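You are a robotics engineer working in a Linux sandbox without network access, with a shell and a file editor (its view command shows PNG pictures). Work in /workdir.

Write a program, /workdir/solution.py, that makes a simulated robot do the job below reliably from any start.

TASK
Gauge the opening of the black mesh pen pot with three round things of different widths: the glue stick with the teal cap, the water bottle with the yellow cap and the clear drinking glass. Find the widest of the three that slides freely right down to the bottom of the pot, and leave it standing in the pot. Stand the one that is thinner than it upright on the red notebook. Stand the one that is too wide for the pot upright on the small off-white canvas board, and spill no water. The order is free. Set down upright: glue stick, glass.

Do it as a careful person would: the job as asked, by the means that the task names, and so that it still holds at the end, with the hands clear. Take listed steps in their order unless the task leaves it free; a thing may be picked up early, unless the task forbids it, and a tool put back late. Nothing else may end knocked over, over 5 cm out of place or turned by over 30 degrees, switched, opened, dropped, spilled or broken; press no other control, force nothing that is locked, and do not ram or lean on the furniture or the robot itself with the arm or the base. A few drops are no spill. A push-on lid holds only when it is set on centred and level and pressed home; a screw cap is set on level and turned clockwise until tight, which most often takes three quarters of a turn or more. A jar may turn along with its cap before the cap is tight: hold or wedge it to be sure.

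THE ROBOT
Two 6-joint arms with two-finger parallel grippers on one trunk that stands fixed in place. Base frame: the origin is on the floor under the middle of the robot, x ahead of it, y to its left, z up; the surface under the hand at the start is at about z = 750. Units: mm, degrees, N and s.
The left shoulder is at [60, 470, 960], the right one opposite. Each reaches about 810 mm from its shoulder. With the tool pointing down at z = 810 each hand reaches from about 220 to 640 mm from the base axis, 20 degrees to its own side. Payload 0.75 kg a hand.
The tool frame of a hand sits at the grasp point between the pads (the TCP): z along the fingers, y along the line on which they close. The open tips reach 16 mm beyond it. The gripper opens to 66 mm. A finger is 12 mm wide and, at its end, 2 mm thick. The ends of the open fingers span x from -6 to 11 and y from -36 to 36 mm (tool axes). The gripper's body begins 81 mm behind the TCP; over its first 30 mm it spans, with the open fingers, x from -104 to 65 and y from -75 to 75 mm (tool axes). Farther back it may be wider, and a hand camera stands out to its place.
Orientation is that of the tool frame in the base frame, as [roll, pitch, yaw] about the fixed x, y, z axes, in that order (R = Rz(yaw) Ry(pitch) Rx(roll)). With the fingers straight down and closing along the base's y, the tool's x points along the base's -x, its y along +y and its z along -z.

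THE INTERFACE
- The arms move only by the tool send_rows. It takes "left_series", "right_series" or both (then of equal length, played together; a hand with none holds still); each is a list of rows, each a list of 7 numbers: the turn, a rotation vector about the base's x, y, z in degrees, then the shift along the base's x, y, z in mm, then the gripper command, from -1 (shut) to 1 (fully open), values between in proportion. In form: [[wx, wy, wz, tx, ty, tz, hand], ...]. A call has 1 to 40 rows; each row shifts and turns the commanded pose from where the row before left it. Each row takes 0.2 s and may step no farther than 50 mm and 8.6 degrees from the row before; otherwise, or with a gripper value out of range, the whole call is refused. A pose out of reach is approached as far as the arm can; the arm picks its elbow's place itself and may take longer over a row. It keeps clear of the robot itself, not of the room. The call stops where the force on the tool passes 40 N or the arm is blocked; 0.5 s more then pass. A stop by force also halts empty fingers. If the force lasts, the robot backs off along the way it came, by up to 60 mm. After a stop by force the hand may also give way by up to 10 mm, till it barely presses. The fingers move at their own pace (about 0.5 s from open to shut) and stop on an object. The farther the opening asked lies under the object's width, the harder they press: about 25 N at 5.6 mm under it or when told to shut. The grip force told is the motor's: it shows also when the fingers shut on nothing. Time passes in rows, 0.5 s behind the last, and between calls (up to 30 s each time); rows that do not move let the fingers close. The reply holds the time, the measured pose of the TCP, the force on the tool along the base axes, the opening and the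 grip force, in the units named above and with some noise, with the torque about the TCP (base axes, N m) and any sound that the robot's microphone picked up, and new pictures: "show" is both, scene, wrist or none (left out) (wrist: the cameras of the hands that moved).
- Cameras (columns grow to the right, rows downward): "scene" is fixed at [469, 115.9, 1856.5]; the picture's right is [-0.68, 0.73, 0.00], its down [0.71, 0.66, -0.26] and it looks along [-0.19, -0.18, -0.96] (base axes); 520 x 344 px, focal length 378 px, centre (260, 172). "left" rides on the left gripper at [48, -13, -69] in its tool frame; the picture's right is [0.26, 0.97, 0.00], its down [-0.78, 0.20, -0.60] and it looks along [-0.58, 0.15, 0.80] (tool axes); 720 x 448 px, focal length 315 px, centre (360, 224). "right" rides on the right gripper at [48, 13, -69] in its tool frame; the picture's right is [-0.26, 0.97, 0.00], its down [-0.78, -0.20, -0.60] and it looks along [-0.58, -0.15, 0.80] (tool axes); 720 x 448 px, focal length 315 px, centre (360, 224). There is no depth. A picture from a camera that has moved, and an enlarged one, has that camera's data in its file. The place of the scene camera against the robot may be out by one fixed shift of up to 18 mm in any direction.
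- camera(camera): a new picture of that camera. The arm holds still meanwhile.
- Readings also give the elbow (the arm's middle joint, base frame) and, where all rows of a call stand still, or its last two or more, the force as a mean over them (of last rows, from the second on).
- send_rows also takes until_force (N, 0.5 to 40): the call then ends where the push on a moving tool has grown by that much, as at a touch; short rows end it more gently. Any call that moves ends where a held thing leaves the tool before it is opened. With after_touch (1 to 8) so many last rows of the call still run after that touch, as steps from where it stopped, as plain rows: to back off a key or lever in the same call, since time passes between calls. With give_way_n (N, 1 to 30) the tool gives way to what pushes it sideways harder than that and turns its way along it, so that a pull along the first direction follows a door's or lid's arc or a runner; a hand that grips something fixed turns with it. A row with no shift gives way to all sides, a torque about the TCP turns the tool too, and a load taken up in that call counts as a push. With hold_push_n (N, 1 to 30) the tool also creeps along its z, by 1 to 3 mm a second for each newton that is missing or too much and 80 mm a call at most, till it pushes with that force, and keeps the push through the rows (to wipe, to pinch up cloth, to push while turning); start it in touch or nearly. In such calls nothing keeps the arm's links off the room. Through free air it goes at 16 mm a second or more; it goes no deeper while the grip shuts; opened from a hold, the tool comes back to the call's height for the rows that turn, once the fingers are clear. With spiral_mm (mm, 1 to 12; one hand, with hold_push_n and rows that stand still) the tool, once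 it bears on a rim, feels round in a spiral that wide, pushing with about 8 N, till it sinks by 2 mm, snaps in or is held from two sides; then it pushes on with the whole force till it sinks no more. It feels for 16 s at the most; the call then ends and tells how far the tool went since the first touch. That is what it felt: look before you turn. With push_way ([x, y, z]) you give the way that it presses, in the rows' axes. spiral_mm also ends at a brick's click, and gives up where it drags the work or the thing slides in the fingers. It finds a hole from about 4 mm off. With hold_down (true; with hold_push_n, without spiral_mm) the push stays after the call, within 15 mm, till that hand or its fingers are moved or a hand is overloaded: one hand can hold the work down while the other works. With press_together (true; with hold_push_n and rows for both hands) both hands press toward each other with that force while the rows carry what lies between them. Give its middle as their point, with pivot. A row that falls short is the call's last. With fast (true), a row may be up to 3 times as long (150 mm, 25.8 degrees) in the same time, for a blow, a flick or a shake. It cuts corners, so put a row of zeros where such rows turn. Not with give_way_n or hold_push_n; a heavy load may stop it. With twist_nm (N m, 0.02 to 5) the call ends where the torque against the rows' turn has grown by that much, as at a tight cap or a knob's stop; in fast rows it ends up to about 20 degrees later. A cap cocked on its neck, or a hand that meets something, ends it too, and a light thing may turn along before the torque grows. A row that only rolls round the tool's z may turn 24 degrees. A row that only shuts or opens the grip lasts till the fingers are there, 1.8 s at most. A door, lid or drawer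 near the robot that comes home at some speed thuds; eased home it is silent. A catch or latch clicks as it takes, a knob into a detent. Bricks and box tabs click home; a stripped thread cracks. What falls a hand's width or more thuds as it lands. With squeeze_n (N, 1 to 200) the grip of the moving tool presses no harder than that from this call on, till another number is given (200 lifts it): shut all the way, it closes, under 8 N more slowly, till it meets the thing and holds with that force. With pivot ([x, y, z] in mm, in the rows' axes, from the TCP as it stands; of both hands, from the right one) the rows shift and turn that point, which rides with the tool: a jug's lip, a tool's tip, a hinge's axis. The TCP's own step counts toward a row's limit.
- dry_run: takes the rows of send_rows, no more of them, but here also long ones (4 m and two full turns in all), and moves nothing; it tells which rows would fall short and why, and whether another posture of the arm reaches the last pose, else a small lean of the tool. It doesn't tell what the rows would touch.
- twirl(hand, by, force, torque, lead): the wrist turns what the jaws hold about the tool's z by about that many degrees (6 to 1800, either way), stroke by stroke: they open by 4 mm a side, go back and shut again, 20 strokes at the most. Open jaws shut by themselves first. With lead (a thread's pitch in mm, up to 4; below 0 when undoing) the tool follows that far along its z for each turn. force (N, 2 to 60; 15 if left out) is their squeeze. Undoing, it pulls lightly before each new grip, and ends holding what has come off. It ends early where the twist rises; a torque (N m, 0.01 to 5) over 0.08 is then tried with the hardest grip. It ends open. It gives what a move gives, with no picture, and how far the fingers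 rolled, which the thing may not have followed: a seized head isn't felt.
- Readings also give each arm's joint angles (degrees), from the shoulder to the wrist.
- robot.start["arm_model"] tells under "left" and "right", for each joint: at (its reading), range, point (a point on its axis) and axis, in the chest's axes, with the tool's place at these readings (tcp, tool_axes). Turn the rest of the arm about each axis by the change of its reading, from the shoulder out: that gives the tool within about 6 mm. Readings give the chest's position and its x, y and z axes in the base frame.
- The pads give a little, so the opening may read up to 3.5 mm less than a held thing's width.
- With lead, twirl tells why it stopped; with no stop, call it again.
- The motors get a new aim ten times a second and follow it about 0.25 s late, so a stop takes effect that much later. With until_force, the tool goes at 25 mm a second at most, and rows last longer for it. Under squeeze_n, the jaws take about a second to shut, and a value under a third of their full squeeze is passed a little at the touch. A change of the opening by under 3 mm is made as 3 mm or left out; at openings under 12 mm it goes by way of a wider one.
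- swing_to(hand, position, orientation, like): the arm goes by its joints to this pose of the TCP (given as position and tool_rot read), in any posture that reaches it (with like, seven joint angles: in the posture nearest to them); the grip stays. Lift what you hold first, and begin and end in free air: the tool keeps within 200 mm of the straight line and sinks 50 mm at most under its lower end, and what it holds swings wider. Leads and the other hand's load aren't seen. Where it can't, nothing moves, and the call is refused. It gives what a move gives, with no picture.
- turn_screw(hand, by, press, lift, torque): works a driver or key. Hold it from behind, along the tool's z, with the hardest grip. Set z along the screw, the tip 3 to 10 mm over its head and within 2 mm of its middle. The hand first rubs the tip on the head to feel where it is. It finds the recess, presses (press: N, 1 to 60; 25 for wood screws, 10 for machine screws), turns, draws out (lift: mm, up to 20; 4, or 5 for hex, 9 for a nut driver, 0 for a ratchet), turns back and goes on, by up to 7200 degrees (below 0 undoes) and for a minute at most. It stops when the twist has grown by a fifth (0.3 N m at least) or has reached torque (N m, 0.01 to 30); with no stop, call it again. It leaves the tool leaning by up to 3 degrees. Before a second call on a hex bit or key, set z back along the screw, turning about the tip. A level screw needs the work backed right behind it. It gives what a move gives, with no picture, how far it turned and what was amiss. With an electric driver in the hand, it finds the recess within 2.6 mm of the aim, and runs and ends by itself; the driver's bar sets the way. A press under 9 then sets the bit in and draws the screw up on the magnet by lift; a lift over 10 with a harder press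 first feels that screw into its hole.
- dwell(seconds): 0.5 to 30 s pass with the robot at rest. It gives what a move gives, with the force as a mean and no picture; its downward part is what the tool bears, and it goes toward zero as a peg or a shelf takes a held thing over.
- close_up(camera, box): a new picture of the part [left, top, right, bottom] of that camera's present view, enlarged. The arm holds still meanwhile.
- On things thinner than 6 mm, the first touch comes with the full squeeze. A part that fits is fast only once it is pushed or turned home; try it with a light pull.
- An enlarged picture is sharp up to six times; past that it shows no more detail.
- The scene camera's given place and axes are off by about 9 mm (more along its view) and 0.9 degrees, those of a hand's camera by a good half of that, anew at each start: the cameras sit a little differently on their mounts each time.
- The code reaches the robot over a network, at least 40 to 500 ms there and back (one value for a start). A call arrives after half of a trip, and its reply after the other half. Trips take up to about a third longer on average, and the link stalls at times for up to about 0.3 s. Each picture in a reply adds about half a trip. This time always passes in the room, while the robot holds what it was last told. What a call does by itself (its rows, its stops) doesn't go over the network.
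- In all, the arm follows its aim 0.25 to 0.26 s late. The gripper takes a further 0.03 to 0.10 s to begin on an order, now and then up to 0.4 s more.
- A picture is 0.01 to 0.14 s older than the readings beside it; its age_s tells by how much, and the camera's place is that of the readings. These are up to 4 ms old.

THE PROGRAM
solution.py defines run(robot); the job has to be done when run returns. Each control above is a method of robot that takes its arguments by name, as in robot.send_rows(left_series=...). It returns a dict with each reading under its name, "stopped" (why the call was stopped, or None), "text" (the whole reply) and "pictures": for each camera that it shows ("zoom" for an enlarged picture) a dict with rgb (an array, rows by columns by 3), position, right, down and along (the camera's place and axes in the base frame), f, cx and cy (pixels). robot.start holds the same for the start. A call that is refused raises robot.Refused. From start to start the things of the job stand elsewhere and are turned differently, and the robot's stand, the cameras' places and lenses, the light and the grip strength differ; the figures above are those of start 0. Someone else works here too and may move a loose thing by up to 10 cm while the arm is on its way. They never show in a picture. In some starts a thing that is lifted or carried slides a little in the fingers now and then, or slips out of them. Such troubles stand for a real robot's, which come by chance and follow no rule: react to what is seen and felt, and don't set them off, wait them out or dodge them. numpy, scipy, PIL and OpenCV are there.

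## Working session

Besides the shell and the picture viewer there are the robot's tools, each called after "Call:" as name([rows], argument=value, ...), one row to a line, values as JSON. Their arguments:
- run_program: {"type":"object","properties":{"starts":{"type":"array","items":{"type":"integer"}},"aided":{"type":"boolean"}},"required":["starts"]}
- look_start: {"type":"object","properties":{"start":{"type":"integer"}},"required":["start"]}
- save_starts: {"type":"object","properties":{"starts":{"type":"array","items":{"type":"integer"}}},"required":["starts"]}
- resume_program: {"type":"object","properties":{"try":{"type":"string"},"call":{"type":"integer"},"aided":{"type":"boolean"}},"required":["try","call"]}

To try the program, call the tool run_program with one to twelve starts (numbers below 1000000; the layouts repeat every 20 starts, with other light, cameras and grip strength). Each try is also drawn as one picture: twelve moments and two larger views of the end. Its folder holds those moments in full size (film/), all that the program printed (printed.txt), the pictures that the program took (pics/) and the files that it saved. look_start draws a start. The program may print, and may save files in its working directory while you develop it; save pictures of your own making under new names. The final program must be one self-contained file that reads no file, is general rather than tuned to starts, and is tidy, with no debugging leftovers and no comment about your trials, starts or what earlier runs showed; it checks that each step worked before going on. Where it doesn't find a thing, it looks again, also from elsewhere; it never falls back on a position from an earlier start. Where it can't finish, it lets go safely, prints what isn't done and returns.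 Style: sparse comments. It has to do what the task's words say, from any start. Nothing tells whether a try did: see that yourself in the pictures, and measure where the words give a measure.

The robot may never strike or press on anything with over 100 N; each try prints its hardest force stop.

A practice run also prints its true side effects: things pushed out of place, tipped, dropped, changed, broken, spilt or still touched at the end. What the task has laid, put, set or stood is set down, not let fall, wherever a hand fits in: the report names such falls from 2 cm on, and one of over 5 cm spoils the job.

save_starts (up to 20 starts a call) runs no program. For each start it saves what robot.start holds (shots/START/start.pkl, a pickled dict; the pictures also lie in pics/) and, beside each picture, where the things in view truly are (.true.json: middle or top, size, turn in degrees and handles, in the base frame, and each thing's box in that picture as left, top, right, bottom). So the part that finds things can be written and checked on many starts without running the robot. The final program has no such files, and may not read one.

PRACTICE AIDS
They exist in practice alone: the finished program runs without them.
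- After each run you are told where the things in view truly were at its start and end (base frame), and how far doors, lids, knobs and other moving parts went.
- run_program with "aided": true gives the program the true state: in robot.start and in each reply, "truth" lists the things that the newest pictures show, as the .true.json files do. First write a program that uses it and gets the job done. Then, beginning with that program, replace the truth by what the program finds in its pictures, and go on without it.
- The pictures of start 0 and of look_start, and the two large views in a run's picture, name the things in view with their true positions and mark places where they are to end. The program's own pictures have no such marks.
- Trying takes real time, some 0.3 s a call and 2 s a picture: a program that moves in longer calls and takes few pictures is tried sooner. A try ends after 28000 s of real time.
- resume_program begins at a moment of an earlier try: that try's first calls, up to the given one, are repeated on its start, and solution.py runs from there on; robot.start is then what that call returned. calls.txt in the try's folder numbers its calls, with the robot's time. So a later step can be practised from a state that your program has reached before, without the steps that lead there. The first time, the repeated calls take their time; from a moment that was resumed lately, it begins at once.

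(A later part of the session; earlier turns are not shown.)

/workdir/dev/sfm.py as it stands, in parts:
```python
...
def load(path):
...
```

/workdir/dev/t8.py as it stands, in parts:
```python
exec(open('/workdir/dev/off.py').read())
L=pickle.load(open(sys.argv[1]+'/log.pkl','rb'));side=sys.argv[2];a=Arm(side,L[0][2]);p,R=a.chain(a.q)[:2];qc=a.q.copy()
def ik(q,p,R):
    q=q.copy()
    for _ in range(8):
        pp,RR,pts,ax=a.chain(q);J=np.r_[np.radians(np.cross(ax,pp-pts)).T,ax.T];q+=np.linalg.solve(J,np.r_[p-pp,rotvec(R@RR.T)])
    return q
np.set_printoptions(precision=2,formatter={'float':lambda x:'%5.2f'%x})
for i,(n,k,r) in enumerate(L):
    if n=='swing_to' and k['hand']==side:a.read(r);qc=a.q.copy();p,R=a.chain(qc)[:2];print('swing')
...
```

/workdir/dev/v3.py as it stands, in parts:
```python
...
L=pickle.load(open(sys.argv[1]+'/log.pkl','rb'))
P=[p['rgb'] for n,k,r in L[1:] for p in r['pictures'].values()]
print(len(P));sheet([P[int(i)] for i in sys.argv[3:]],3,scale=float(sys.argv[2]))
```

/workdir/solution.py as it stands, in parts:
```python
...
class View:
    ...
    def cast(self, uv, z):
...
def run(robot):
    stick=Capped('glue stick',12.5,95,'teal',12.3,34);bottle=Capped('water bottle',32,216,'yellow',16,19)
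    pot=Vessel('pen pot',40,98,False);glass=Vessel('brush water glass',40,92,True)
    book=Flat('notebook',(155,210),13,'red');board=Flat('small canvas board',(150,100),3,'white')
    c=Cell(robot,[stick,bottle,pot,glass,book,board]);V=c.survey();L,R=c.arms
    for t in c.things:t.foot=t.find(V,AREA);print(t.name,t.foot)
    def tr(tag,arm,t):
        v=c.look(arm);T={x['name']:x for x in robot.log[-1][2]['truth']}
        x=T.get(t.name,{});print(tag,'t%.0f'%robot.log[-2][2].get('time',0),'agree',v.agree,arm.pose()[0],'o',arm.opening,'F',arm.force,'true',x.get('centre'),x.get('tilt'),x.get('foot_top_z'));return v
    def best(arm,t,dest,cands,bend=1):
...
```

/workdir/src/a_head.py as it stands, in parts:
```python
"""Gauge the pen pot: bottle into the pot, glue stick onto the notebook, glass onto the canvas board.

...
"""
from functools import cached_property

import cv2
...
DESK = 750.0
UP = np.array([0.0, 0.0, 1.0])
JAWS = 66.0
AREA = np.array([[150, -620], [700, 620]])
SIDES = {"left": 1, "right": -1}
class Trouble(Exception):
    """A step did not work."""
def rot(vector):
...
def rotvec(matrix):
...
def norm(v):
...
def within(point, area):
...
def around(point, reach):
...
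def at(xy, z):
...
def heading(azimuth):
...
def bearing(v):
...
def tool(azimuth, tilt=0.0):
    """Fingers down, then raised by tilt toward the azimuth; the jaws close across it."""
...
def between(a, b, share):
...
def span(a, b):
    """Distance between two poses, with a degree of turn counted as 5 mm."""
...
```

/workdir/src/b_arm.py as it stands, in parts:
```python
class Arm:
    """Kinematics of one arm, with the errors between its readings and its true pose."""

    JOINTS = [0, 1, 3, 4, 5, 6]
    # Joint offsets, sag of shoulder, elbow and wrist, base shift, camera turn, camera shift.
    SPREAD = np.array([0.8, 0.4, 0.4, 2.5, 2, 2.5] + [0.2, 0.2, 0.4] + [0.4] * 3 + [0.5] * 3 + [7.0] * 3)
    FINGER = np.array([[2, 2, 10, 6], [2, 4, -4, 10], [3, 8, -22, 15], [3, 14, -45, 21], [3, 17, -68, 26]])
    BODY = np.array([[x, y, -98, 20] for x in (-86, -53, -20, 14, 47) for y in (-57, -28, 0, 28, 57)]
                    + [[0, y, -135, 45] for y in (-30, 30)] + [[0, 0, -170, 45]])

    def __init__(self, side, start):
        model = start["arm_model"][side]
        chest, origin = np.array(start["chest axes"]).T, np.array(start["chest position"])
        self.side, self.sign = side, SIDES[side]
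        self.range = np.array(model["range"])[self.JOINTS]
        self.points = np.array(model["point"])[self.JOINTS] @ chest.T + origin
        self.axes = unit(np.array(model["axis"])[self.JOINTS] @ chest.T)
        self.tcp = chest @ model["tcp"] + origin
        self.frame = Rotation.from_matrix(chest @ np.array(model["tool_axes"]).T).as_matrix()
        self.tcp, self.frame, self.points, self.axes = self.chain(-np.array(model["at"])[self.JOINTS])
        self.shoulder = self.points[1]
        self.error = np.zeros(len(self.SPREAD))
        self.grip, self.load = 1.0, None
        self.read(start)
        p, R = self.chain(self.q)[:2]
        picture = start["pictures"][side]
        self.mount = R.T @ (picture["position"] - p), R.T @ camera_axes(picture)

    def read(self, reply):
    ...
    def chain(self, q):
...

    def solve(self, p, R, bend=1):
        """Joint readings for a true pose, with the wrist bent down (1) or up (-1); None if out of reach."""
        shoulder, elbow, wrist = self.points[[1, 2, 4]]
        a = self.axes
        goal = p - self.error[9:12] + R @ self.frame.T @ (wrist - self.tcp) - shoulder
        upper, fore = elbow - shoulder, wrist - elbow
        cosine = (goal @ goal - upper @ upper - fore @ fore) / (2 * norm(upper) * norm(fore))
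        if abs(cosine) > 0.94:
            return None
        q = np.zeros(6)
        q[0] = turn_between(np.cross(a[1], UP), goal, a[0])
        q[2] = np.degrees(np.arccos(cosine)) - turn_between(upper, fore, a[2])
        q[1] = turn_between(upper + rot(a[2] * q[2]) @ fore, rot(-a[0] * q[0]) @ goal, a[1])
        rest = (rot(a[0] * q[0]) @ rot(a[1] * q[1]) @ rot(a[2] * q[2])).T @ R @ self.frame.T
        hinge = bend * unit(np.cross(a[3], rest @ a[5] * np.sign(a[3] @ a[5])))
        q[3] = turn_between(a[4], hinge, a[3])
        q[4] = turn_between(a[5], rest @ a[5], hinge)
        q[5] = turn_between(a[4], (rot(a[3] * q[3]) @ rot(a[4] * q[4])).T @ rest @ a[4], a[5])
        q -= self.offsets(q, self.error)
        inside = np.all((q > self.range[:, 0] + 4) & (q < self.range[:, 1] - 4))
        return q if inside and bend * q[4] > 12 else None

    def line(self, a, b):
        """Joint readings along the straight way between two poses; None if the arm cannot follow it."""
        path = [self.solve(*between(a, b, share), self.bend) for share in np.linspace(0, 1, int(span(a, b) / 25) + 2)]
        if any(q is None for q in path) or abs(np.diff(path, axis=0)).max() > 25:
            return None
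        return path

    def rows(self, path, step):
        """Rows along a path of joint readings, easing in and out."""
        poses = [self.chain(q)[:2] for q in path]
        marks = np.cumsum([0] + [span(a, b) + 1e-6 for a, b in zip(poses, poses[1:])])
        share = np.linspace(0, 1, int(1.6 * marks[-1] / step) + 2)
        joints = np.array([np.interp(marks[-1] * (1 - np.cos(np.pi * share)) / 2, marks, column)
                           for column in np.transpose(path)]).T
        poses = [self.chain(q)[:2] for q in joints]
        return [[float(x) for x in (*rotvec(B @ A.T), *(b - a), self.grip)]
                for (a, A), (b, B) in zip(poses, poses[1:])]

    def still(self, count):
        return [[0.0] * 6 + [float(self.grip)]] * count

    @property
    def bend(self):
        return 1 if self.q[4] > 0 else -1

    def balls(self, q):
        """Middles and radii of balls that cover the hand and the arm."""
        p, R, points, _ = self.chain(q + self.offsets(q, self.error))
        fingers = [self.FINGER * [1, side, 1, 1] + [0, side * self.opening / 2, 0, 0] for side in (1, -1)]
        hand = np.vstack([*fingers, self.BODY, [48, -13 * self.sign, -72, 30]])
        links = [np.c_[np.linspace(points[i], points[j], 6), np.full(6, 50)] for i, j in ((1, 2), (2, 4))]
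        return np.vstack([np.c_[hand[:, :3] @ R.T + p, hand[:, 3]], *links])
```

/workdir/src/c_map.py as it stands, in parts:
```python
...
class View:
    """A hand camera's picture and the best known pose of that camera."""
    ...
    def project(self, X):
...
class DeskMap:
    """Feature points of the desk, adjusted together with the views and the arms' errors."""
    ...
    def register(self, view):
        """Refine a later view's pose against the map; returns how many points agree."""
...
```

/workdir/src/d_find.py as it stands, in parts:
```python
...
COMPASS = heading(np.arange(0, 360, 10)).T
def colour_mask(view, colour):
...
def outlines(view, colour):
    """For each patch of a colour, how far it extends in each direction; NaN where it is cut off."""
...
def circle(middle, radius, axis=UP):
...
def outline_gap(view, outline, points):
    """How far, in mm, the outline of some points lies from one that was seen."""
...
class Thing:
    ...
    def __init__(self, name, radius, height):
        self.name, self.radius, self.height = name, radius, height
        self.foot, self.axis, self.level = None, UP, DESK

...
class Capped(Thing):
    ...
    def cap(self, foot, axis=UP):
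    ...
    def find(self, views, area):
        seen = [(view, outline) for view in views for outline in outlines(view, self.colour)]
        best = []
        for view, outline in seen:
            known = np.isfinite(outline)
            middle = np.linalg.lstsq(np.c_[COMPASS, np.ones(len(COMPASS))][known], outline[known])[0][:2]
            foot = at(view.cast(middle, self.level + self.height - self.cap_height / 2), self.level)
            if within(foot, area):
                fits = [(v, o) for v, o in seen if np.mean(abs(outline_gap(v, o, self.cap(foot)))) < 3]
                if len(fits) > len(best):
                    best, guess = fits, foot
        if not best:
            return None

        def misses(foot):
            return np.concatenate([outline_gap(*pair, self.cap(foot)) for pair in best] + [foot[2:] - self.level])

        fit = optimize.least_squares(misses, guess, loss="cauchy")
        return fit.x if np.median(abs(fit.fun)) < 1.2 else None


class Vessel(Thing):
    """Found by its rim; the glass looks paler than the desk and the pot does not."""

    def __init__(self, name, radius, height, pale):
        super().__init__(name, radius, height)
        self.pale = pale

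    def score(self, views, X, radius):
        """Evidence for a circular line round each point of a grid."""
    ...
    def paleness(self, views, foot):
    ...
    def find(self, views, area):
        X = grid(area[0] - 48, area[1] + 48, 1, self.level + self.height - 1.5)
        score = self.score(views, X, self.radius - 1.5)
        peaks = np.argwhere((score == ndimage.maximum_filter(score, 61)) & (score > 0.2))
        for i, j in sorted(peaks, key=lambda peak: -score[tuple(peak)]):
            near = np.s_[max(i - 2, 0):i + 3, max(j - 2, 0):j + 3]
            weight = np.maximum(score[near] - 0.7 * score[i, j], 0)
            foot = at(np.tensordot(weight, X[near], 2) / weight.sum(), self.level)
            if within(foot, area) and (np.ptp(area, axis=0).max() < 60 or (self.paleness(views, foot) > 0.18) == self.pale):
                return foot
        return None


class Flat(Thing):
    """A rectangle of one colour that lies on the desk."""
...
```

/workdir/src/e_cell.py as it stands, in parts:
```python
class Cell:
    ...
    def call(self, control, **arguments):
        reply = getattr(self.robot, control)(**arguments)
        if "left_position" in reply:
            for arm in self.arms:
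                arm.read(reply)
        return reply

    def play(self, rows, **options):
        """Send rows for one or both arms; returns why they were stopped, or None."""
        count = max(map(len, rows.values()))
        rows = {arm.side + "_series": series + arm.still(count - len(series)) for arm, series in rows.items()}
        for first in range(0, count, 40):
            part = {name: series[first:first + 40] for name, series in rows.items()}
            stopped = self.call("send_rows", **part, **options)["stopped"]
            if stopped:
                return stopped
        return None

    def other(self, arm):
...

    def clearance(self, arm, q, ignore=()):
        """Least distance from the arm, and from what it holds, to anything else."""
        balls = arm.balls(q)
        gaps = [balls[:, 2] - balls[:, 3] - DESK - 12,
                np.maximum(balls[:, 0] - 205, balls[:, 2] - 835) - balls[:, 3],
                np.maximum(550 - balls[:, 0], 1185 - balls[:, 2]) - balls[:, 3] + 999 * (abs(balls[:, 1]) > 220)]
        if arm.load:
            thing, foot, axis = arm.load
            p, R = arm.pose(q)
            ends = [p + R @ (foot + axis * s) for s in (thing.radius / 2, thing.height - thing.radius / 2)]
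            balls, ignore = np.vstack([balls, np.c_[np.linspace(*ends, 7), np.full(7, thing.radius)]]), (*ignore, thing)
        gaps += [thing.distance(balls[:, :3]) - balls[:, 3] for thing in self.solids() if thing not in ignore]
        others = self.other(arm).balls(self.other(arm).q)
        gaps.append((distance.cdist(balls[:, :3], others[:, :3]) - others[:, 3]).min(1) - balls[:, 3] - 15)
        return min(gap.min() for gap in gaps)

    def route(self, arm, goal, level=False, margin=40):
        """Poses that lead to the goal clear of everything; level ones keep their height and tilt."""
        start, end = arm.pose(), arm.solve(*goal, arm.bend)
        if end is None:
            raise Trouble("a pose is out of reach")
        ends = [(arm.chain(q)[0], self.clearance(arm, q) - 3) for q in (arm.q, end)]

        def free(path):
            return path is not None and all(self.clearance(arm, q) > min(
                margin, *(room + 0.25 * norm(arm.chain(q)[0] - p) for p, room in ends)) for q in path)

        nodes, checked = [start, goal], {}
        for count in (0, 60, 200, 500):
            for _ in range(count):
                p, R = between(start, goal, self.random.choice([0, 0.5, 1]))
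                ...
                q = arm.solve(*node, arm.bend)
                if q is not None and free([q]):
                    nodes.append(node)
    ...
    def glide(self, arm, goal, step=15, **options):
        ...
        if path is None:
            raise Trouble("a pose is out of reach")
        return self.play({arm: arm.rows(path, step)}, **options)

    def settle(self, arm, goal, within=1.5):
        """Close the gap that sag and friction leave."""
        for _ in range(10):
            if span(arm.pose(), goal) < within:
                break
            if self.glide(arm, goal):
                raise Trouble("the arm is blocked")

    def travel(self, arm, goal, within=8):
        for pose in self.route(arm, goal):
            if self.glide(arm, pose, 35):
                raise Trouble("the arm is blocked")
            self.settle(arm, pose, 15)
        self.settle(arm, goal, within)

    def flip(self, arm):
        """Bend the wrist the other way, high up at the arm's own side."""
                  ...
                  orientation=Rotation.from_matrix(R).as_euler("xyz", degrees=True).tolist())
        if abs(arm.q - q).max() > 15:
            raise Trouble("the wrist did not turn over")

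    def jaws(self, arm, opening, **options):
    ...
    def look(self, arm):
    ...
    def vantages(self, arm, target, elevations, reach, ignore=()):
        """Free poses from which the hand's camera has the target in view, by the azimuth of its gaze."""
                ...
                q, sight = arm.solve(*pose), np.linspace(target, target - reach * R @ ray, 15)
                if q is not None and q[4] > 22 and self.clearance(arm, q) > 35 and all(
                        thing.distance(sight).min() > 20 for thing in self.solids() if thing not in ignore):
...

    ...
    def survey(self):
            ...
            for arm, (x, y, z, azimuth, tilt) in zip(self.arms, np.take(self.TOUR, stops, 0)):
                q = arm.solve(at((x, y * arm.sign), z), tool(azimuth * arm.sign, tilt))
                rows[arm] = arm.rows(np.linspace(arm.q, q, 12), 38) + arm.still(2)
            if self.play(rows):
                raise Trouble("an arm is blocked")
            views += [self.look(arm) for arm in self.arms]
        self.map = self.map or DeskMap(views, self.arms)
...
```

```bash
cd /workdir && python3 - <<'E'
p='/workdir/src/b_arm.py';s=open(p).read()
s=s.replace('''    def solve(self, p, R, bend=1):
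        """Joint readings for a true pose, with the wrist bent down (1) or up (-1); None if out of reach."""''','''    def solve(self, p, R, bend=1, spare=10):
        """Joint readings for a true pose, with the wrist bent down (1) or up (-1); None if too near a limit."""''')
s=s.replace('if abs(cosine) > 0.94:','if abs(cosine) > 0.985 - 0.005 * spare:')
s=s.replace('''        inside = np.all((q > self.range[:, 0] + 4) & (q < self.range[:, 1] - 4))
        return q if inside and bend * q[4] > 12 else None''','''        inside = np.all((q > self.range[:, 0] + 1 + spare) & (q < self.range[:, 1] - 1 - spare))
        return q if inside and bend * q[4] > 10 + spare else None''')
s=s.replace('''        path = [self.solve(*between(a, b, share), self.bend) for share in np.linspace(0, 1, int(span(a, b) / 25) + 2)]''','''        shares = np.linspace(0, 1, int(span(a, b) / 25) + 2)
        path = [self.solve(*between(a, b, share), self.bend, 0) for share in shares]''')
a=s.index('    def rows(self');b=s.index('    def still(')
s=s[:a]+'''    def rows(self, path, step):
        """Rows along a path of joint readings; they ease in and out and take up the joints' slack."""
        poses = [self.chain(q)[:2] for q in path]
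        marks = np.cumsum([0] + [span(a, b) + 1e-6 for a, b in zip(poses, poses[1:])])
        share = np.linspace(0, 1, int(1.6 * marks[-1] / step) + 3)
        joints = np.array([np.interp(marks[-1] * (1 - np.cos(np.pi * share)) / 2, marks, column)
                           for column in np.transpose(path)]).T
        aims = [joints[0] + self.slack]
        for i, q in enumerate(joints):
            ahead = joints[min(i + 5, len(joints) - 1)] - joints[max(i - 1, 0)]
            wanted = np.where(abs(ahead) > 0.15, np.sign(ahead) * self.SLACK, self.slack)
            rate = 0.5 if i else 2.5
            self.slack = self.slack + np.clip(wanted - self.slack, -rate, rate)
            aims.append(q + self.slack)
        poses = [self.chain(q)[:2] for q in aims]
        return [[float(x) for x in (*rotvec(B @ A.T), *(b - a), self.grip)]
                for (a, A), (b, B) in zip(poses, poses[1:])] + self.still(1)

'''+s[b:]
s=s.replace("    FINGER = np.array([[2, 2","    SLACK = np.array([0.1, 1.0, 0.5, 0.15, 0.15, 0.15])\n    FINGER = np.array([[2, 2")
s=s.replace('self.grip, self.load = 1.0, None','self.grip, self.load, self.slack = 1.0, None, np.zeros(6)')
s=s.replace('''    def balls(self, q):''','''    def balls(self, q, opening=None):''').replace('side * self.opening / 2, 0, 0]','side * (opening or self.opening) / 2, 0, 0]')
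open(p,'w').write(s)

p='/workdir/src/d_find.py';s=open(p).read()
s=s.replace('self.foot, self.axis, self.level = None, UP, DESK','self.foot, self.axis = None, UP')
a=s.index('        seen = [(view, outline) for');b=s.index('class Vessel')
s=s[:a]+'''        seen = [(view, outline) for view in views for outline in outlines(view, self.colour)]
        most, best = 0, None
        for (view, outline), level in product(seen, (DESK + 1, DESK + 13)):
            known = np.isfinite(outline)
            middle = np.linalg.lstsq(np.c_[COMPASS, np.ones(len(COMPASS))][known], outline[known])[0][:2]
            foot = at(view.cast(middle, level + self.height - self.cap_height / 2), level)
            if within(foot, area):
                gaps = np.array([np.mean(abs(outline_gap(*pair, self.cap(foot)))) for pair in seen])
                support = np.maximum(3 - gaps, 0).sum()
                if support > most:
                    most, best = support, (foot, [pair for pair, gap in zip(seen, gaps) if gap < 3])
        if best is None:
            return None

        def misses(foot):
            return np.concatenate([outline_gap(*pair, self.cap(foot)) for pair in best[1]] + [foot[2:] - best[0][2]])

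        fit = optimize.least_squares(misses, best[0], loss="cauchy")
        return fit.x if np.median(abs(fit.fun)) < 1.2 else None


'''+s[b:]
s=s.replace('self.level','DESK')
s=s.replace('''            if within(foot, area) and (np.ptp(area, axis=0).max() < 60 or (self.paleness(views, foot) > 0.18) == self.pale):''','''            if within(foot, area) and (area is not AREA or (self.paleness(views, foot) > 0.18) == self.pale):''')
open(p,'w').write(s)
p='/workdir/src/a_head.py';s=open(p).read()
s=s.replace('from functools import cached_property\n','from collections import namedtuple\nfrom functools import cached_property\nfrom itertools import product\n')
open(p,'w').write(s)

p='/workdir/src/e_cell.py';s=open(p).read()
s=s.replace('''    def clearance(self, arm, q, ignore=()):''','''    def clearance(self, arm, q, ignore=(), opening=None):''').replace('balls = arm.balls(q)\n','balls = arm.balls(q, opening)\n')
s=s.replace('''        start, end = arm.pose(), arm.solve(*goal, arm.bend)''','''        start, end = arm.pose(), arm.solve(*goal, arm.bend, 0)''')
s=s.replace('''        for _ in range(10):
            if span(arm.pose(), goal) < within:
                break
            if self.glide(arm, goal):
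                raise Trouble("the arm is blocked")''','''        for _ in range(8):
            p, R = arm.pose()
            if max(norm((p - goal[0]) * [1, 1, 0.6]), 2 * norm(rotvec(R @ goal[1].T))) < within:
                break
            self.glide(arm, goal)''')
s=s.replace('''        return self.play({arm: arm.rows(path, step)}, **options)''','''        self.play({arm: arm.rows(path, step)}, **options)''')
s=s.replace('''            if self.glide(arm, pose, 35):
                raise Trouble("the arm is blocked")
''','''            self.glide(arm, pose, 30)
''')
s=s.replace('''            if self.play(rows):
                raise Trouble("an arm is blocked")
''','''            self.play(rows)
''').replace('arm.rows(np.linspace(arm.q, q, 12), 38) + arm.still(2)','arm.rows(np.linspace(arm.q, q, 12), 30) + arm.still(1)')
s=s.replace('''        """Send rows for one or both arms; returns why they were stopped, or None."""\n''','')
s=s.replace('''                return stopped
        return None
''','''                raise Trouble(f"a move was stopped ({stopped})")
''')
s=s.replace('''        if abs(arm.q - q).max() > 15:''','''        arm.slack = np.zeros(6)
        if abs(arm.q - q).max() > 15:''')
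s=s.replace("q is not None and q[4] > 22 and","q is not None and")
s=s.replace("q = arm.solve(at((x, y * arm.sign), z), tool(azimuth * arm.sign, tilt))","q = arm.solve(at((x, y * arm.sign), z), tool(azimuth * arm.sign, tilt), spare=0)")
open(p,'w').write(s)
E
cat > src/f_job.py <<'E'
Grasp = namedtuple("Grasp", "offset R back bend cost")
Plan = namedtuple("Plan", "score arm grasp turn")


class Stick(Capped):
    opening, held, lift = 60, (19, 28), 26

    def grasps(self, ahead):
        for turn, tilt in product(range(-90, 91, 22), (0, 20, 40, 55)):
            yield Grasp(78 * UP, tool(ahead + turn, tilt), 70 * UP, 1, abs(turn) / 20 + tilt / 10)


class Bottle(Capped):
    opening, held, lift = JAWS, (25, 36), 22

    def grasps(self, ahead):
        for turn, tilt in product((0, -20, 20), (90, 97, 104)):
            yield Grasp(206 * UP, tool(ahead + turn, tilt), at(-75 * heading(ahead + turn), 10), -1,
                        abs(turn) / 4 + (tilt - 90) / 4)


class Glass(Vessel):
    opening, held, lift = 36, (1.5, 8), 18

    def grasps(self, ahead):
        for turn, side, tilt in product(range(-90, 91, 15), (90, -90), (0, 15)):
            yield Grasp(at((self.radius - 2.5) * heading(ahead + turn + side), self.height - 12),
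                        tool(ahead + turn, tilt), 60 * UP, 1, abs(turn) / 20 + tilt / 2)


class Job(Cell):
    def __init__(self, robot):
        self.stick = Stick("glue stick", 12.5, 95, "teal", 12.3, 34)
        self.bottle = Bottle("water bottle", 32, 216, "yellow", 16, 19)
        self.glass = Glass("glass", 40, 92, True)
        self.pot = Vessel("pen pot", 40, 98, False)
        self.notebook = Flat("notebook", (155, 210), 13, "red")
        self.board = Flat("canvas board", (150, 100), 3, "white")
        super().__init__(robot, [self.stick, self.bottle, self.glass, self.pot, self.notebook, self.board])
        self.targets = {self.stick: self.notebook, self.glass: self.board, self.bottle: self.pot}

    def park(self, arm):
        if arm.bend < 0:
            self.flip(arm)
        self.travel(arm, (at((300, 400 * arm.sign), 1090), tool(0)), 30)

    def assess(self):
        for arm in self.arms:
            if self.map:
                self.park(arm)
            if arm.grip < 1:
                self.jaws(arm, JAWS)
        views = self.survey()
        for thing in self.things:
            thing.foot = thing.find(views, AREA)

    def seat(self, target):
        return target.foot + 4 * UP if target is self.pot else target.top

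    def done(self, thing):
        target = self.targets[thing]
        if thing.foot is None or target.foot is None:
            return False
        gap = thing.foot - self.seat(target)
        return abs(gap[2]) < 7 and norm(gap[:2]) < (12 if target is self.pot else target.radius - thing.radius * 0.75)

    def room(self, arm, thing, poses, bend):
        joints = [arm.solve(*pose, bend) for pose in poses]
        if any(q is None for q in joints):
            return -np.inf
        return min(35, *(self.clearance(arm, q, [thing], thing.opening) for q in joints))

    def plan(self, thing, seat, arms):
        """The best arm and grasp to take a thing to a seat, and the turn on the way."""
        plans = []
        for arm in arms:
            ahead = bearing(thing.foot - arm.shoulder)
            sweep = bearing(seat - arm.shoulder) - ahead
            for grasp in thing.grasps(ahead):
                p = thing.foot + grasp.offset
                room = self.room(arm, thing, [(p + share * grasp.back, grasp.R) for share in (0, 0.5, 1)], grasp.bend)
                for extra in (0, 25, -25) if room > 6 else ():
                    turn = rot(UP * (sweep + extra))
                    p, rise = seat + turn @ grasp.offset, UP * (115 if thing is self.bottle else 25)
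                    poses = [(p + shift, turn @ grasp.R) for shift in (0, rise, turn @ grasp.back)]
                    least = min(room, self.room(arm, thing, poses, grasp.bend))
                    if least > 6:
                        far = max(norm(x - arm.shoulder) for x in (thing.foot, seat))
                        plans.append(Plan(least - grasp.cost - abs(extra) / 8 - far / 50, arm, grasp, turn))
                    if least == room:
                        break
        return max(plans, key=lambda plan: plan.score, default=None)

    def confirm(self, thing, views, reach=15):
        foot = thing.find(views, around(thing.foot, reach))
        if foot is None:
            raise Trouble(f"the {thing.name} is not where it was")
        return foot

    def pick(self, thing, arm, grasp):
        watcher = self.other(arm) if grasp.bend < 0 else arm
        if arm.bend != grasp.bend:
            self.flip(arm)
        self.jaws(arm, thing.opening)
        self.travel(arm, (thing.foot + grasp.offset + grasp.back, grasp.R), 3)
        if watcher is not arm:
            self.travel(watcher, self.vantages(watcher, thing.foot + 130 * UP, (35, 45, 55), 280, [thing])[0][1], 30)
        foot = self.confirm(thing, [self.look(watcher)])
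        if watcher is arm or norm(foot - thing.foot) > 4:
            thing.foot = at(foot, thing.foot[2])
        goal = thing.foot + grasp.offset, grasp.R
        self.glide(arm, (goal[0] + 0.4 * grasp.back, grasp.R))
        self.look(watcher)
        self.glide(arm, goal, 8)
        self.settle(arm, goal)
        self.look(arm)
        self.jaws(arm, 0)
        p, R = arm.pose()
        arm.load = thing, R.T @ (thing.foot - p), R.T @ UP
        self.check_hold(arm)

    def check_hold(self, arm):
        thing = arm.load[0]
        self.look(arm)
        if not thing.held[0] < arm.opening < thing.held[1]:
            raise Trouble(f"the {thing.name} is not in the fingers")

    def holding(self, arm, foot, R):
        return foot - R @ arm.load[1], R

    def carry(self, arm, goal):
        for pose in self.route(arm, goal, True, 20):
            start = arm.pose()
            for share in np.linspace(0, 1, int(span(start, pose) / 90) + 2)[1:]:
                self.glide(arm, between(start, pose, share), 10)
                self.check_hold(arm)
        self.settle(arm, goal, 3)

    def lower(self, arm, goal):
        """Go down until the load bears on something; returns the height left above the goal."""
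        pressed = 0
        for _ in range(30):
            before = arm.pose()[0][2]
            step = np.clip((before - goal[0][2]) / 3, 4, 14)
            self.glide(arm, (at(goal[0], before - step), goal[1]), 6)
            sunk = before - arm.pose()[0][2]
            pressed = pressed + step - sunk if sunk < 0.45 * step else 0
            if pressed > 7 or before - sunk < goal[0][2] - 14:
                break
        return arm.pose()[0][2] - goal[0][2]

    def release(self, arm, back):
        thing, foot, _ = arm.load
        p, R = arm.pose()
        self.jaws(arm, thing.opening)
        thing.foot, arm.load = p + R @ foot, None
        self.glide(arm, (p + back, R), 10)

    def deliver(self, thing, target, plan):
        arm, R = plan.arm, plan.turn @ plan.grasp.R
        watcher = self.other(arm)
        self.park(watcher)
        self.pick(thing, arm, plan.grasp)
        p, start = arm.pose()
        self.glide(arm, (p + thing.lift * UP, start), 6)
        self.settle(arm, (p + thing.lift * UP, start), 3)
        self.check_hold(arm)
        seat = self.seat(target)
        if target is self.pot:
            self.look(watcher)
            self.park(watcher)
            self.glide(arm, (p + 120 * UP, start), 10)
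            self.check_hold(arm)
            goal = self.holding(arm, target.top + 18 * UP, R)
            self.carry(arm, goal)
            self.settle(arm, goal)
            spots = sorted(self.vantages(watcher, target.top + 50 * UP, (30, 40, 50), 270, [thing, target]), key=lambda x: x[0])
            views = []
            for _, pose in (spots[0], spots[-1]):
                self.travel(watcher, pose, 30)
                views.append(self.look(watcher))
            self.confirm(target, views)
        else:
            self.carry(arm, self.holding(arm, at(seat, DESK + thing.lift), R))
        left = self.lower(arm, self.holding(arm, seat, R))
        self.look(watcher if target is self.pot else arm)
        if left > 15:
            raise Trouble("stuck")
        self.release(arm, plan.turn @ plan.grasp.back)
        self.look(watcher if target is self.pot else arm)

    def work(self):
        self.assess()
        for thing, target in self.targets.items():
            self.deliver(thing, target, self.plan(thing, self.seat(target), self.arms))
        self.assess()
        print([self.done(thing) for thing in self.targets])


def run(robot):
    Job(robot).work()
E
cat > dev/log.py <<'E'



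import pickle as _pickle, time as _time, builtins as _b, traceback as _tb
_out=open('out.txt','w');_S={'t':0,'T':{},'n':0,'d':0,'pics':0}
_NAMES={'glue stick':'stick','water bottle':'bottle','pen pot':'pot','brush water glass':'glass','notebook':'book','small canvas board':'board'}
def _say(*a):_b.print('%4.0f c%-3d'%(_S['t'],_S['n'])+' '*_S['d'],*a,file=_out,flush=True)
def print(*a,**k):_say('PRINT',*a);_b.print(*a)
def _truth(r):
    for x in r.get('truth',[]):
        n=_NAMES.get(x['name'])
        if n:
            v=np.array([*x['centre'][:2],x['foot_top_z'][0],x['tilt']],float);o=_S['T'].get(n)
            if o is None or abs(v-o).max()>1.5:
                _S['T'][n]=v
                if o is not None:_say('   ~',n,v.astype(int),'' if _S.get('held')==n else 'MOVED %d'%norm((v-o)[:3]))
class _Spy:
    def __init__(s,r):s.r=r;s.start=r.start;s.Refused=r.Refused;s.log=[('start',{},r.start)];_truth(r.start)
    def __getattr__(s,n):
        f=getattr(s.r,n)
        def g(**k):
            r=f(**k);s.log.append((n,k,r));_S['n']+=1;_S['t']=r.get('time',_S['t']);_truth(r)
            if r.get('stopped'):_say('STOPPED',r['stopped'])
            return r
        return g
def _f(x):
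    if isinstance(x,Thing):return x.name
    if isinstance(x,Arm):return x.side
    if isinstance(x,View):return 'view%s'%getattr(x,'agree','')
    if type(x).__name__=='Plan':return 'plan(%.0f %s cost %.1f)'%(x.score,x.arm.side,x.grasp.cost)
    if type(x).__name__=='Grasp':return 'grasp'
    if isinstance(x,(tuple,list)):return '('+' '.join(_f(y) for y in x if getattr(y,'shape',0)!=(3,3))+')' if len(x)<6 else '[%d]'%len(x)
    if isinstance(x,(float,np.floating)):return '%.1f'%x
    return str(x).replace('\n','')
def _trace(cls,name):
    f=getattr(cls,name,None)
    if f is None:return
    def g(s,*a,**k):
        n0=_S['n'];_S['d']+=1
        try:r=f(s,*a,**k)
        except Trouble as e:_S['d']-=1;_say(name,'TROUBLE',e);raise
        _S['d']-=1;x=''
        for arm in s.arms:
            if arm.load:_S['held']=[v for k,v in _NAMES.items() if k.split()[-1]==arm.load[0].name.split()[-1]][0]
        if name=='release':_S['held']=None
        if name in('settle','travel'):
            p,R=a[0].pose();x='err %s %.1f calls %d'%(p-a[1][0],norm(rotvec(R@a[1][1].T)),_S['n']-n0)
            if name=='travel' or len(a)>2 and a[2]>3:return r
        if name=='assess':x=' '.join('%s %s'%(t.name[-5:],t.foot) for t in s.things)+'\n   TRUE '+' '.join('%s %s'%(k,v.astype(int)) for k,v in _S['T'].items())
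        if name=='check_hold':
            p,R=a[0].pose();x='o %.1f foot %s'%(a[0].opening,p+R@a[0].load[1])
        _say(name,*[_f(y) for y in a if not(name=='settle')],'->',_f(r) if r is not None else '',x)
        _S.setdefault('ev',[]).append((name,_S['n'],_f(a)))
        return r
    setattr(cls,name,g)
for _n in('settle travel assess plan confirm pick check_hold carry lower release deliver flip align recover put_down watch stand_up relay gauge').split():_trace(Job,_n)
_oi=Job.__init__
def _ni(s,r):_oi(s,r);_S['job']=s
Job.__init__=_ni
_run=run
def run(robot):
    np.set_printoptions(precision=1,suppress=True,linewidth=170)
    s=_Spy(robot)
    try:_run(s)
    except Exception:_say(_tb.format_exc());_b.print('CRASH')
    finally:
        _pickle.dump(s.log,open('log.pkl','wb'));j=_S['job']
        if j.map:_pickle.dump(dict(w=j.map.words,s=j.map.spots,v=[(v.P,v.R) for v in j.map.views],ev=_S.get('ev'),**{a.side:a.error for a in j.arms}),open('map.pkl','wb'))
E
cat src/*.py dev/log.py > solution.py; python3 -c "import solution"; rm -f out.txt
```

```text
(no output)
```

Call:
run_program(starts=[1], aided=true)

```text
start 1: the program ran to its end; ended at 212 s after 95 calls; force stops 0; side effects: none; picture: runs/011_start1/film.png
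truly, at the start (base frame, mm): glue stick middle [402.0, 141.0, 798.0], turned 16.0 degrees; notebook middle [462.0, 358.0, 756.0], turned -114.0 degrees; water bottle middle [388.0, -14.0, 856.0], turned -161.0 degrees; pen pot middle [512.0, 24.0, 799.0], turned -110.0 degrees; brush water glass middle [511.0, -241.0, 796.0], turned -130.0 degrees; small canvas board middle [463.0, -389.0, 751.0], turned -100.0 degrees; lid middle [388.0, -14.0, 960.0], turned -161.0 degrees; white eraser middle [630.0, -305.0, 756.0], turned -65.0 degrees; clear ruler middle [665.0, -71.0, 764.0], turned 92.0 degrees; short yellow pencil middle [676.0, -51.0, 768.0], turned 71.0 degrees; green soft lead pencil middle [595.0, -450.0, 754.0], turned 86.0 degrees
truly, at the end (base frame, mm): glue stick middle [462.0, 352.0, 811.0], turned 44.0 degrees; notebook middle [462.0, 358.0, 756.0], turned -113.0 degrees; water bottle middle [388.0, -14.0, 856.0], turned -161.0 degrees; pen pot middle [512.0, 24.0, 799.0], turned -110.0 degrees; brush water glass middle [457.0, -385.0, 799.0], turned -154.0 degrees; small canvas board middle [463.0, -389.0, 751.0], turned -100.0 degrees; lid middle [388.0, -14.0, 960.0], turned -161.0 degrees; clear ruler middle [665.0, -71.0, 764.0], turned 92.0 degrees; short yellow pencil middle [676.0, -51.0, 768.0], turned 71.0 degrees; drawing of the hut middle [705.0, -50.0, 763.0], its own corners [[810.0, -198.0, 763.0], [810.0, 99.0, 763.0], [600.0, 98.0, 763.0], [600.0, -199.0, 763.0]], 100% lying open; green writing pad middle [710.0, -52.0, 761.0], turned 93.0 degrees; white eraser middle [630.0, -305.0, 756.0], turned -65.0 degrees; blue lap board middle [718.0, -51.0, 755.0], turned 91.0 degrees; art brush middle [615.0, 350.0, 755.0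], turned -91.0 degrees
truly, parts that move: lamp shade turns from -50 (shut) to 50 (open) degrees: -0 at the start, -0 to -0 on the way, -0 at the end; watercolour box lid turns from 0 (shut) to 115 (open) degrees: 115 at the start, 115 to 115 on the way, 115 at the end; lamp arm turns from -25 (shut) to 45 (open) degrees: -0 at the start, -0 to -0 on the way, -0 at the end
CRASH
```

```bash
cd /workdir && cat runs/011_start1/out.txt
```

```text
  45 c24  assess ->  stick [397.6 137.9 749.6] ottle [383.3 -15.9 749.1] glass [ 504.9 -242.9  750. ] n pot [506.   21.9 750. ] ebook [456. 350. 750.] board [ 456. -390.  750.]
   TRUE stick [402 141 750   0] book [462 358 750   0] bottle [388 -14 750   0] pot [512  24 750   0] glass [ 511 -241  750    0] board [ 463 -389  750    0]
  45 c24  plan glue stick [456. 350. 763.] (left right) -> plan(24 left cost 1.0) 
  78 c30     settle ->  err [-1.5  1.9 -1.6] 0.5 calls 3
  78 c31    confirm glue stick (view88) -> [397.9 138.2 748.4] 
  85 c34    settle ->  err [-1.   0.4  0.3] 0.3 calls 0
  87 c37    check_hold left ->  o 23.5 foot [397.9 138.2 749.6]
  87 c37   pick glue stick left grasp ->  
  91 c38      ~ stick [403 138 775   0] 
  91 c38   settle ->  err [ 1.3 -1.7 -1.2] 0.3 calls 0
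  91 c39   check_hold left ->  o 23.5 foot [399.  136.7 774.3]
  96 c40       ~ stick [421 210 777   1] 
  96 c41    check_hold left ->  o 23.5 foot [416.8 208.  776.9]
 100 c42       ~ stick [442 280 775   1] 
 100 c43    check_hold left ->  o 23.5 foot [438.1 278.2 775.9]
 105 c44       ~ stick [459 352 776   1] 
 105 c45    check_hold left ->  o 23.5 foot [455.6 349.4 776.8]
 105 c45    settle ->  err [-0.7 -0.5  0.8] 0.3 calls 0
 105 c45   carry left ([454.8 349.2 853.4]) ->  
 108 c46       ~ stick [458 352 771   1] 
 110 c47       ~ stick [460 352 766   1] 
 112 c48       ~ stick [462 352 763   1] 
 115 c50   lower left ([454.8 349.2 840.4]) -> 0.1 
 122 c53   release left [ 0.  0. 70.] ->  
 122 c54  deliver glue stick notebook plan(24 left cost 1.0) ->  
 122 c54  plan glass [ 456. -390.  753.] (left right) -> plan(24 right cost 0.0) 
 140 c61     settle ->  err [-1.9 -1.6 -2.6] 0.5 calls 4
 140 c62    confirm glass (view42) -> [ 505.2 -242.1  750. ] 
 147 c65    settle ->  err [-1.  -0.1 -0.2] 0.4 calls 0
 149 c67       ~ glass [ 505 -240  750    0] MOVED 6
 149 c68    check_hold right ->  o 4.4 foot [ 505.2 -242.1  750. ]
 149 c68   pick glass right grasp ->  
 152 c69      ~ glass [ 503 -239  753    4] 
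 154 c70       ~ glass [ 502 -240  762    4] 
 154 c70   settle ->  err [-2.4 -0.3 -0.3] 0.3 calls 1
 154 c71   check_hold right ->  o 4.2 foot [ 502.4 -242.4  767.7]
 159 c72       ~ glass [ 480 -310  768    4] 
 159 c73    check_hold right ->  o 4.2 foot [ 480.3 -313.8  773.8]
 164 c74       ~ glass [ 458 -384  765    4] 
 164 c75    check_hold right ->  o 4.2 foot [ 457.1 -388.2  770.6]
 164 c75    settle ->  err [0.5 1.6 2.7] 0.4 calls 0
 164 c75   carry right ([ 447.3 -353.   847. ]) ->  
 167 c76       ~ glass [ 457 -387  762    4] 
 168 c77       ~ glass [ 456 -388  757    4] 
 170 c78       ~ glass [ 457 -387  754    4] 
 172 c79       ~ glass [ 456 -385  752    3] 
 175 c81       ~ glass [ 456 -385  753    0] 
 179 c83   lower right ([ 447.3 -353.   832. ]) -> -0.5 
 186 c86   release right [ 0.  0. 60.] ->  
 186 c87  deliver glass canvas board plan(24 right cost 0.0) ->  
 186 c87  plan water bottle [506.   21.9 754. ] (left right) -> plan(22 left cost 0.0) 
 197 c90    flip left ->  
 206 c93     settle ->  err [-0.5  1.7  0.3] 0.6 calls 0
 212 c95    confirm TROUBLE the water bottle is not where it was
 212 c95   pick TROUBLE the water bottle is not where it was
 212 c95  deliver TROUBLE the water bottle is not where it was
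 212 c95  Traceback (most recent call last):
  File "solution.py", line 1027, in run
    try:_run(s)
        ~~~~^^^
  File "solution.py", line 963, in run
    Job(robot).work()
    ~~~~~~~~~~~~~~~^^
  File "solution.py", line 957, in work
    self.deliver(thing, target, self.plan(thing, self.seat(target), self.arms))
    ~~~~~~~~~~~~^^^^^^^^^^^^^^^^^^^^^^^^^^^^^^^^^^^^^^^^^^^^^^^^^^^^^^^^^^^^^^^
  File "solution.py", line 1003, in g
    try:r=f(s,*a,**k)
          ~^^^^^^^^^^
  File "solution.py", line 925, in deliver
    self.pick(thing, arm, plan.grasp)
    ~~~~~~~~~^^^^^^^^^^^^^^^^^^^^^^^^
  File "solution.py", line 1003, in g
    try:r=f(s,*a,**k)
          ~^^^^^^^^^^
  File "solution.py", line 870, in pick
    foot = self.confirm(thing, [self.look(watcher)])
  File "solution.py", line 1003, in g
    try:r=f(s,*a,**k)
          ~^^^^^^^^^^
  File "solution.py", line 859, in confirm
    raise Trouble(f"the {thing.name} is not where it was")
<run_path>.Trouble: the water bottle is not where it was
```

```bash
cd /workdir && cat > dev/off.py <<'E'
import sys,glob,pickle,time,os
import numpy as np
SRC=''.join(open(f).read() for f in sorted(glob.glob('/workdir/src/*.py')))
exec(compile(SRC,'SRC','exec'),globals())
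np.set_printoptions(precision=1,suppress=True,linewidth=170)
class Fake:
    def __init__(s,st):s.start=st
class Run:
    def __init__(s,path):
        s.L=pickle.load(open(path+'/log.pkl','rb'));s.job=j=Job(Fake(s.L[0][2]));d=s.d=pickle.load(open(path+'/map.pkl','rb'))
        j.map=DeskMap.__new__(DeskMap);j.map.words,j.map.spots=d['w'],d['s']
        for a in j.arms:a.error=d[a.side]
        s.pics=[i for i,(n,k,r) in enumerate(s.L) if i and r['pictures']]
    def goto(s,i):
        for n,k,r in s.L[i::-1]:
            if 'left_position' in r:
                for a in s.job.arms:a.read(r)
                break
    def truth(s,i):
        T={}
        for n,k,r in s.L[:i+1]:
            for t in r.get('truth',[]):T[t['name']]=t
        return T
    def view(s,i,reg=True):
        s.goto(i);n,k,r=s.L[i];side=k.get('camera') or [x for x in r['pictures'] if x in SIDES][0]
        a=s.job.arms[side=='right'];v=View(r['pictures'].get(side) or r['pictures']['zoom'],a)
        if i in s.pics[:16]:v.P,v.R=s.d['v'][s.pics.index(i)]
        elif reg:v.agree=s.job.map.register(v)
        return v
    def survey(s):
        V=[s.view(i) for i in s.pics[:16]]
        for t in s.job.things:t.foot=t.find(V,AREA)
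        return V
def draw(im,v,X,col=(255,0,255)):
    for u in v.project(X):
        if abs(u).max()<5000:cv2.circle(im,tuple(int(round(x*4)) for x in u),3,col,-1,cv2.LINE_AA,2)
    return im
def sheet(ims,cols,name='v/a.png',scale=1):
    ims=[cv2.resize(np.ascontiguousarray(i),None,fx=scale,fy=scale,interpolation=cv2.INTER_AREA if scale<1 else cv2.INTER_CUBIC) for i in ims];h=max(i.shape[0] for i in ims);w=max(i.shape[1] for i in ims)
    o=np.zeros((h*-(-len(ims)//cols),w*cols,3),np.uint8)
    for k,i in enumerate(ims):
        if i.ndim==2:i=np.dstack([i]*3)
        o[k//cols*h:k//cols*h+i.shape[0],k%cols*w:k%cols*w+i.shape[1]]=np.clip(i,0,255)
    cv2.imwrite('/workdir/'+name,o[...,::-1])
E
python3 - <<'E'
exec(open('/workdir/dev/off.py').read())
r=Run('runs/011_start1');j=r.job;r.survey();ims=[]
for i in (62,66,68):
    v=r.view(i);im=v.rgb.copy();draw(im,v,circle(j.glass.top,38.5));p,R=v.arm.pose()
    draw(im,v,np.array([p+R@[x,s*v.opening/2,16] for x in(-6,0,6) for s in(1,-1)]),(0,255,0));ims.append(im)
v=r.view(95);im=v.rgb.copy();draw(im,v,j.bottle.cap(j.bottle.foot));im[colour_mask(v,'yellow')>0]//=2;ims.append(im);print(v.agree)
sheet(ims,2)
E
```

```text
45
```

View /workdir/v/a.png

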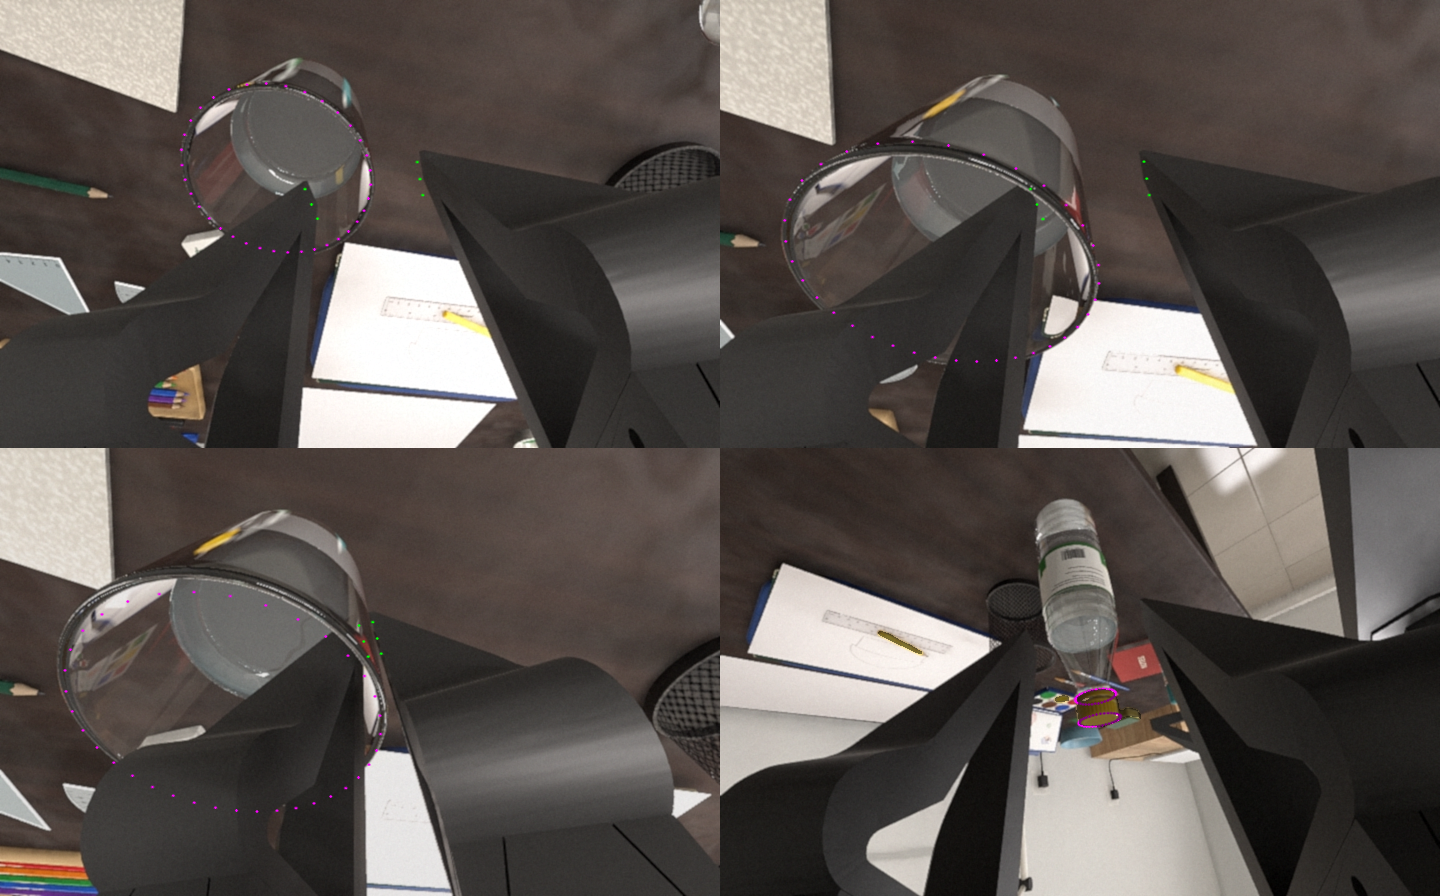

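```bash
cd /workdir && python3 - <<'E'
exec(open('/workdir/dev/off.py').read())
r=Run('runs/011_start1');j=r.job;r.survey();ims=[]
for i in r.pics[16:]:
    v=r.view(i,False);P,R=v.P,v.R;n=j.map.register(v)
    if n:print(i,v.arm.side,n,v.P-P,'%.2f'%norm(rotvec(v.R@R.T)),'at 200:',v.P+200*v.R[:,2]-P-200*R[:,2])
E
```

```text
31 left 88 [-1.1 -0.2  0.7] 0.13 at 200: [-1.  -0.6  0.8]
33 left 53 [-1.7 -1.6  1.1] 0.14 at 200: [-1.6 -1.4  1.1]
35 left 28 [-1.8 -0.9  0.8] 0.24 at 200: [-2.  -1.1  0.7]
37 left 16 [-1.3 -0.3  1.1] 0.43 at 200: [-2.2 -1.4  0.6]
39 left 25 [-1.1 -1.2  1.1] 0.18 at 200: [-1.5 -1.3  0.8]
41 left 54 [-1.5 -0.7  0.5] 0.16 at 200: [-1.4 -1.   0.5]
43 left 22 [-1.8 -0.5  0.8] 0.27 at 200: [-1.8 -1.4  0.6]
45 left 33 [-1.4 -1.8  0.3] 0.23 at 200: [-1.7 -1.7  0.1]
51 left 25 [-1.8 -1.1  0.4] 0.27 at 200: [-1.8 -1.5  0.3]
54 left 97 [-1.2 -2.1 -0.1] 0.23 at 200: [-1.4 -2.  -0.2]
62 right 42 [-0.4  1.8  1.1] 0.29 at 200: [-1.2  1.8  0.5]
64 right 25 [-1.   1.8  1. ] 0.27 at 200: [-1.8  1.9  0.5]
87 right 48 [-0.3 -0.3  1.5] 0.41 at 200: [-0.9  0.8  0.9]
95 right 45 [-0.6 -1.2  0.9] 0.37 at 200: [-1.3 -0.5  1.3]
```

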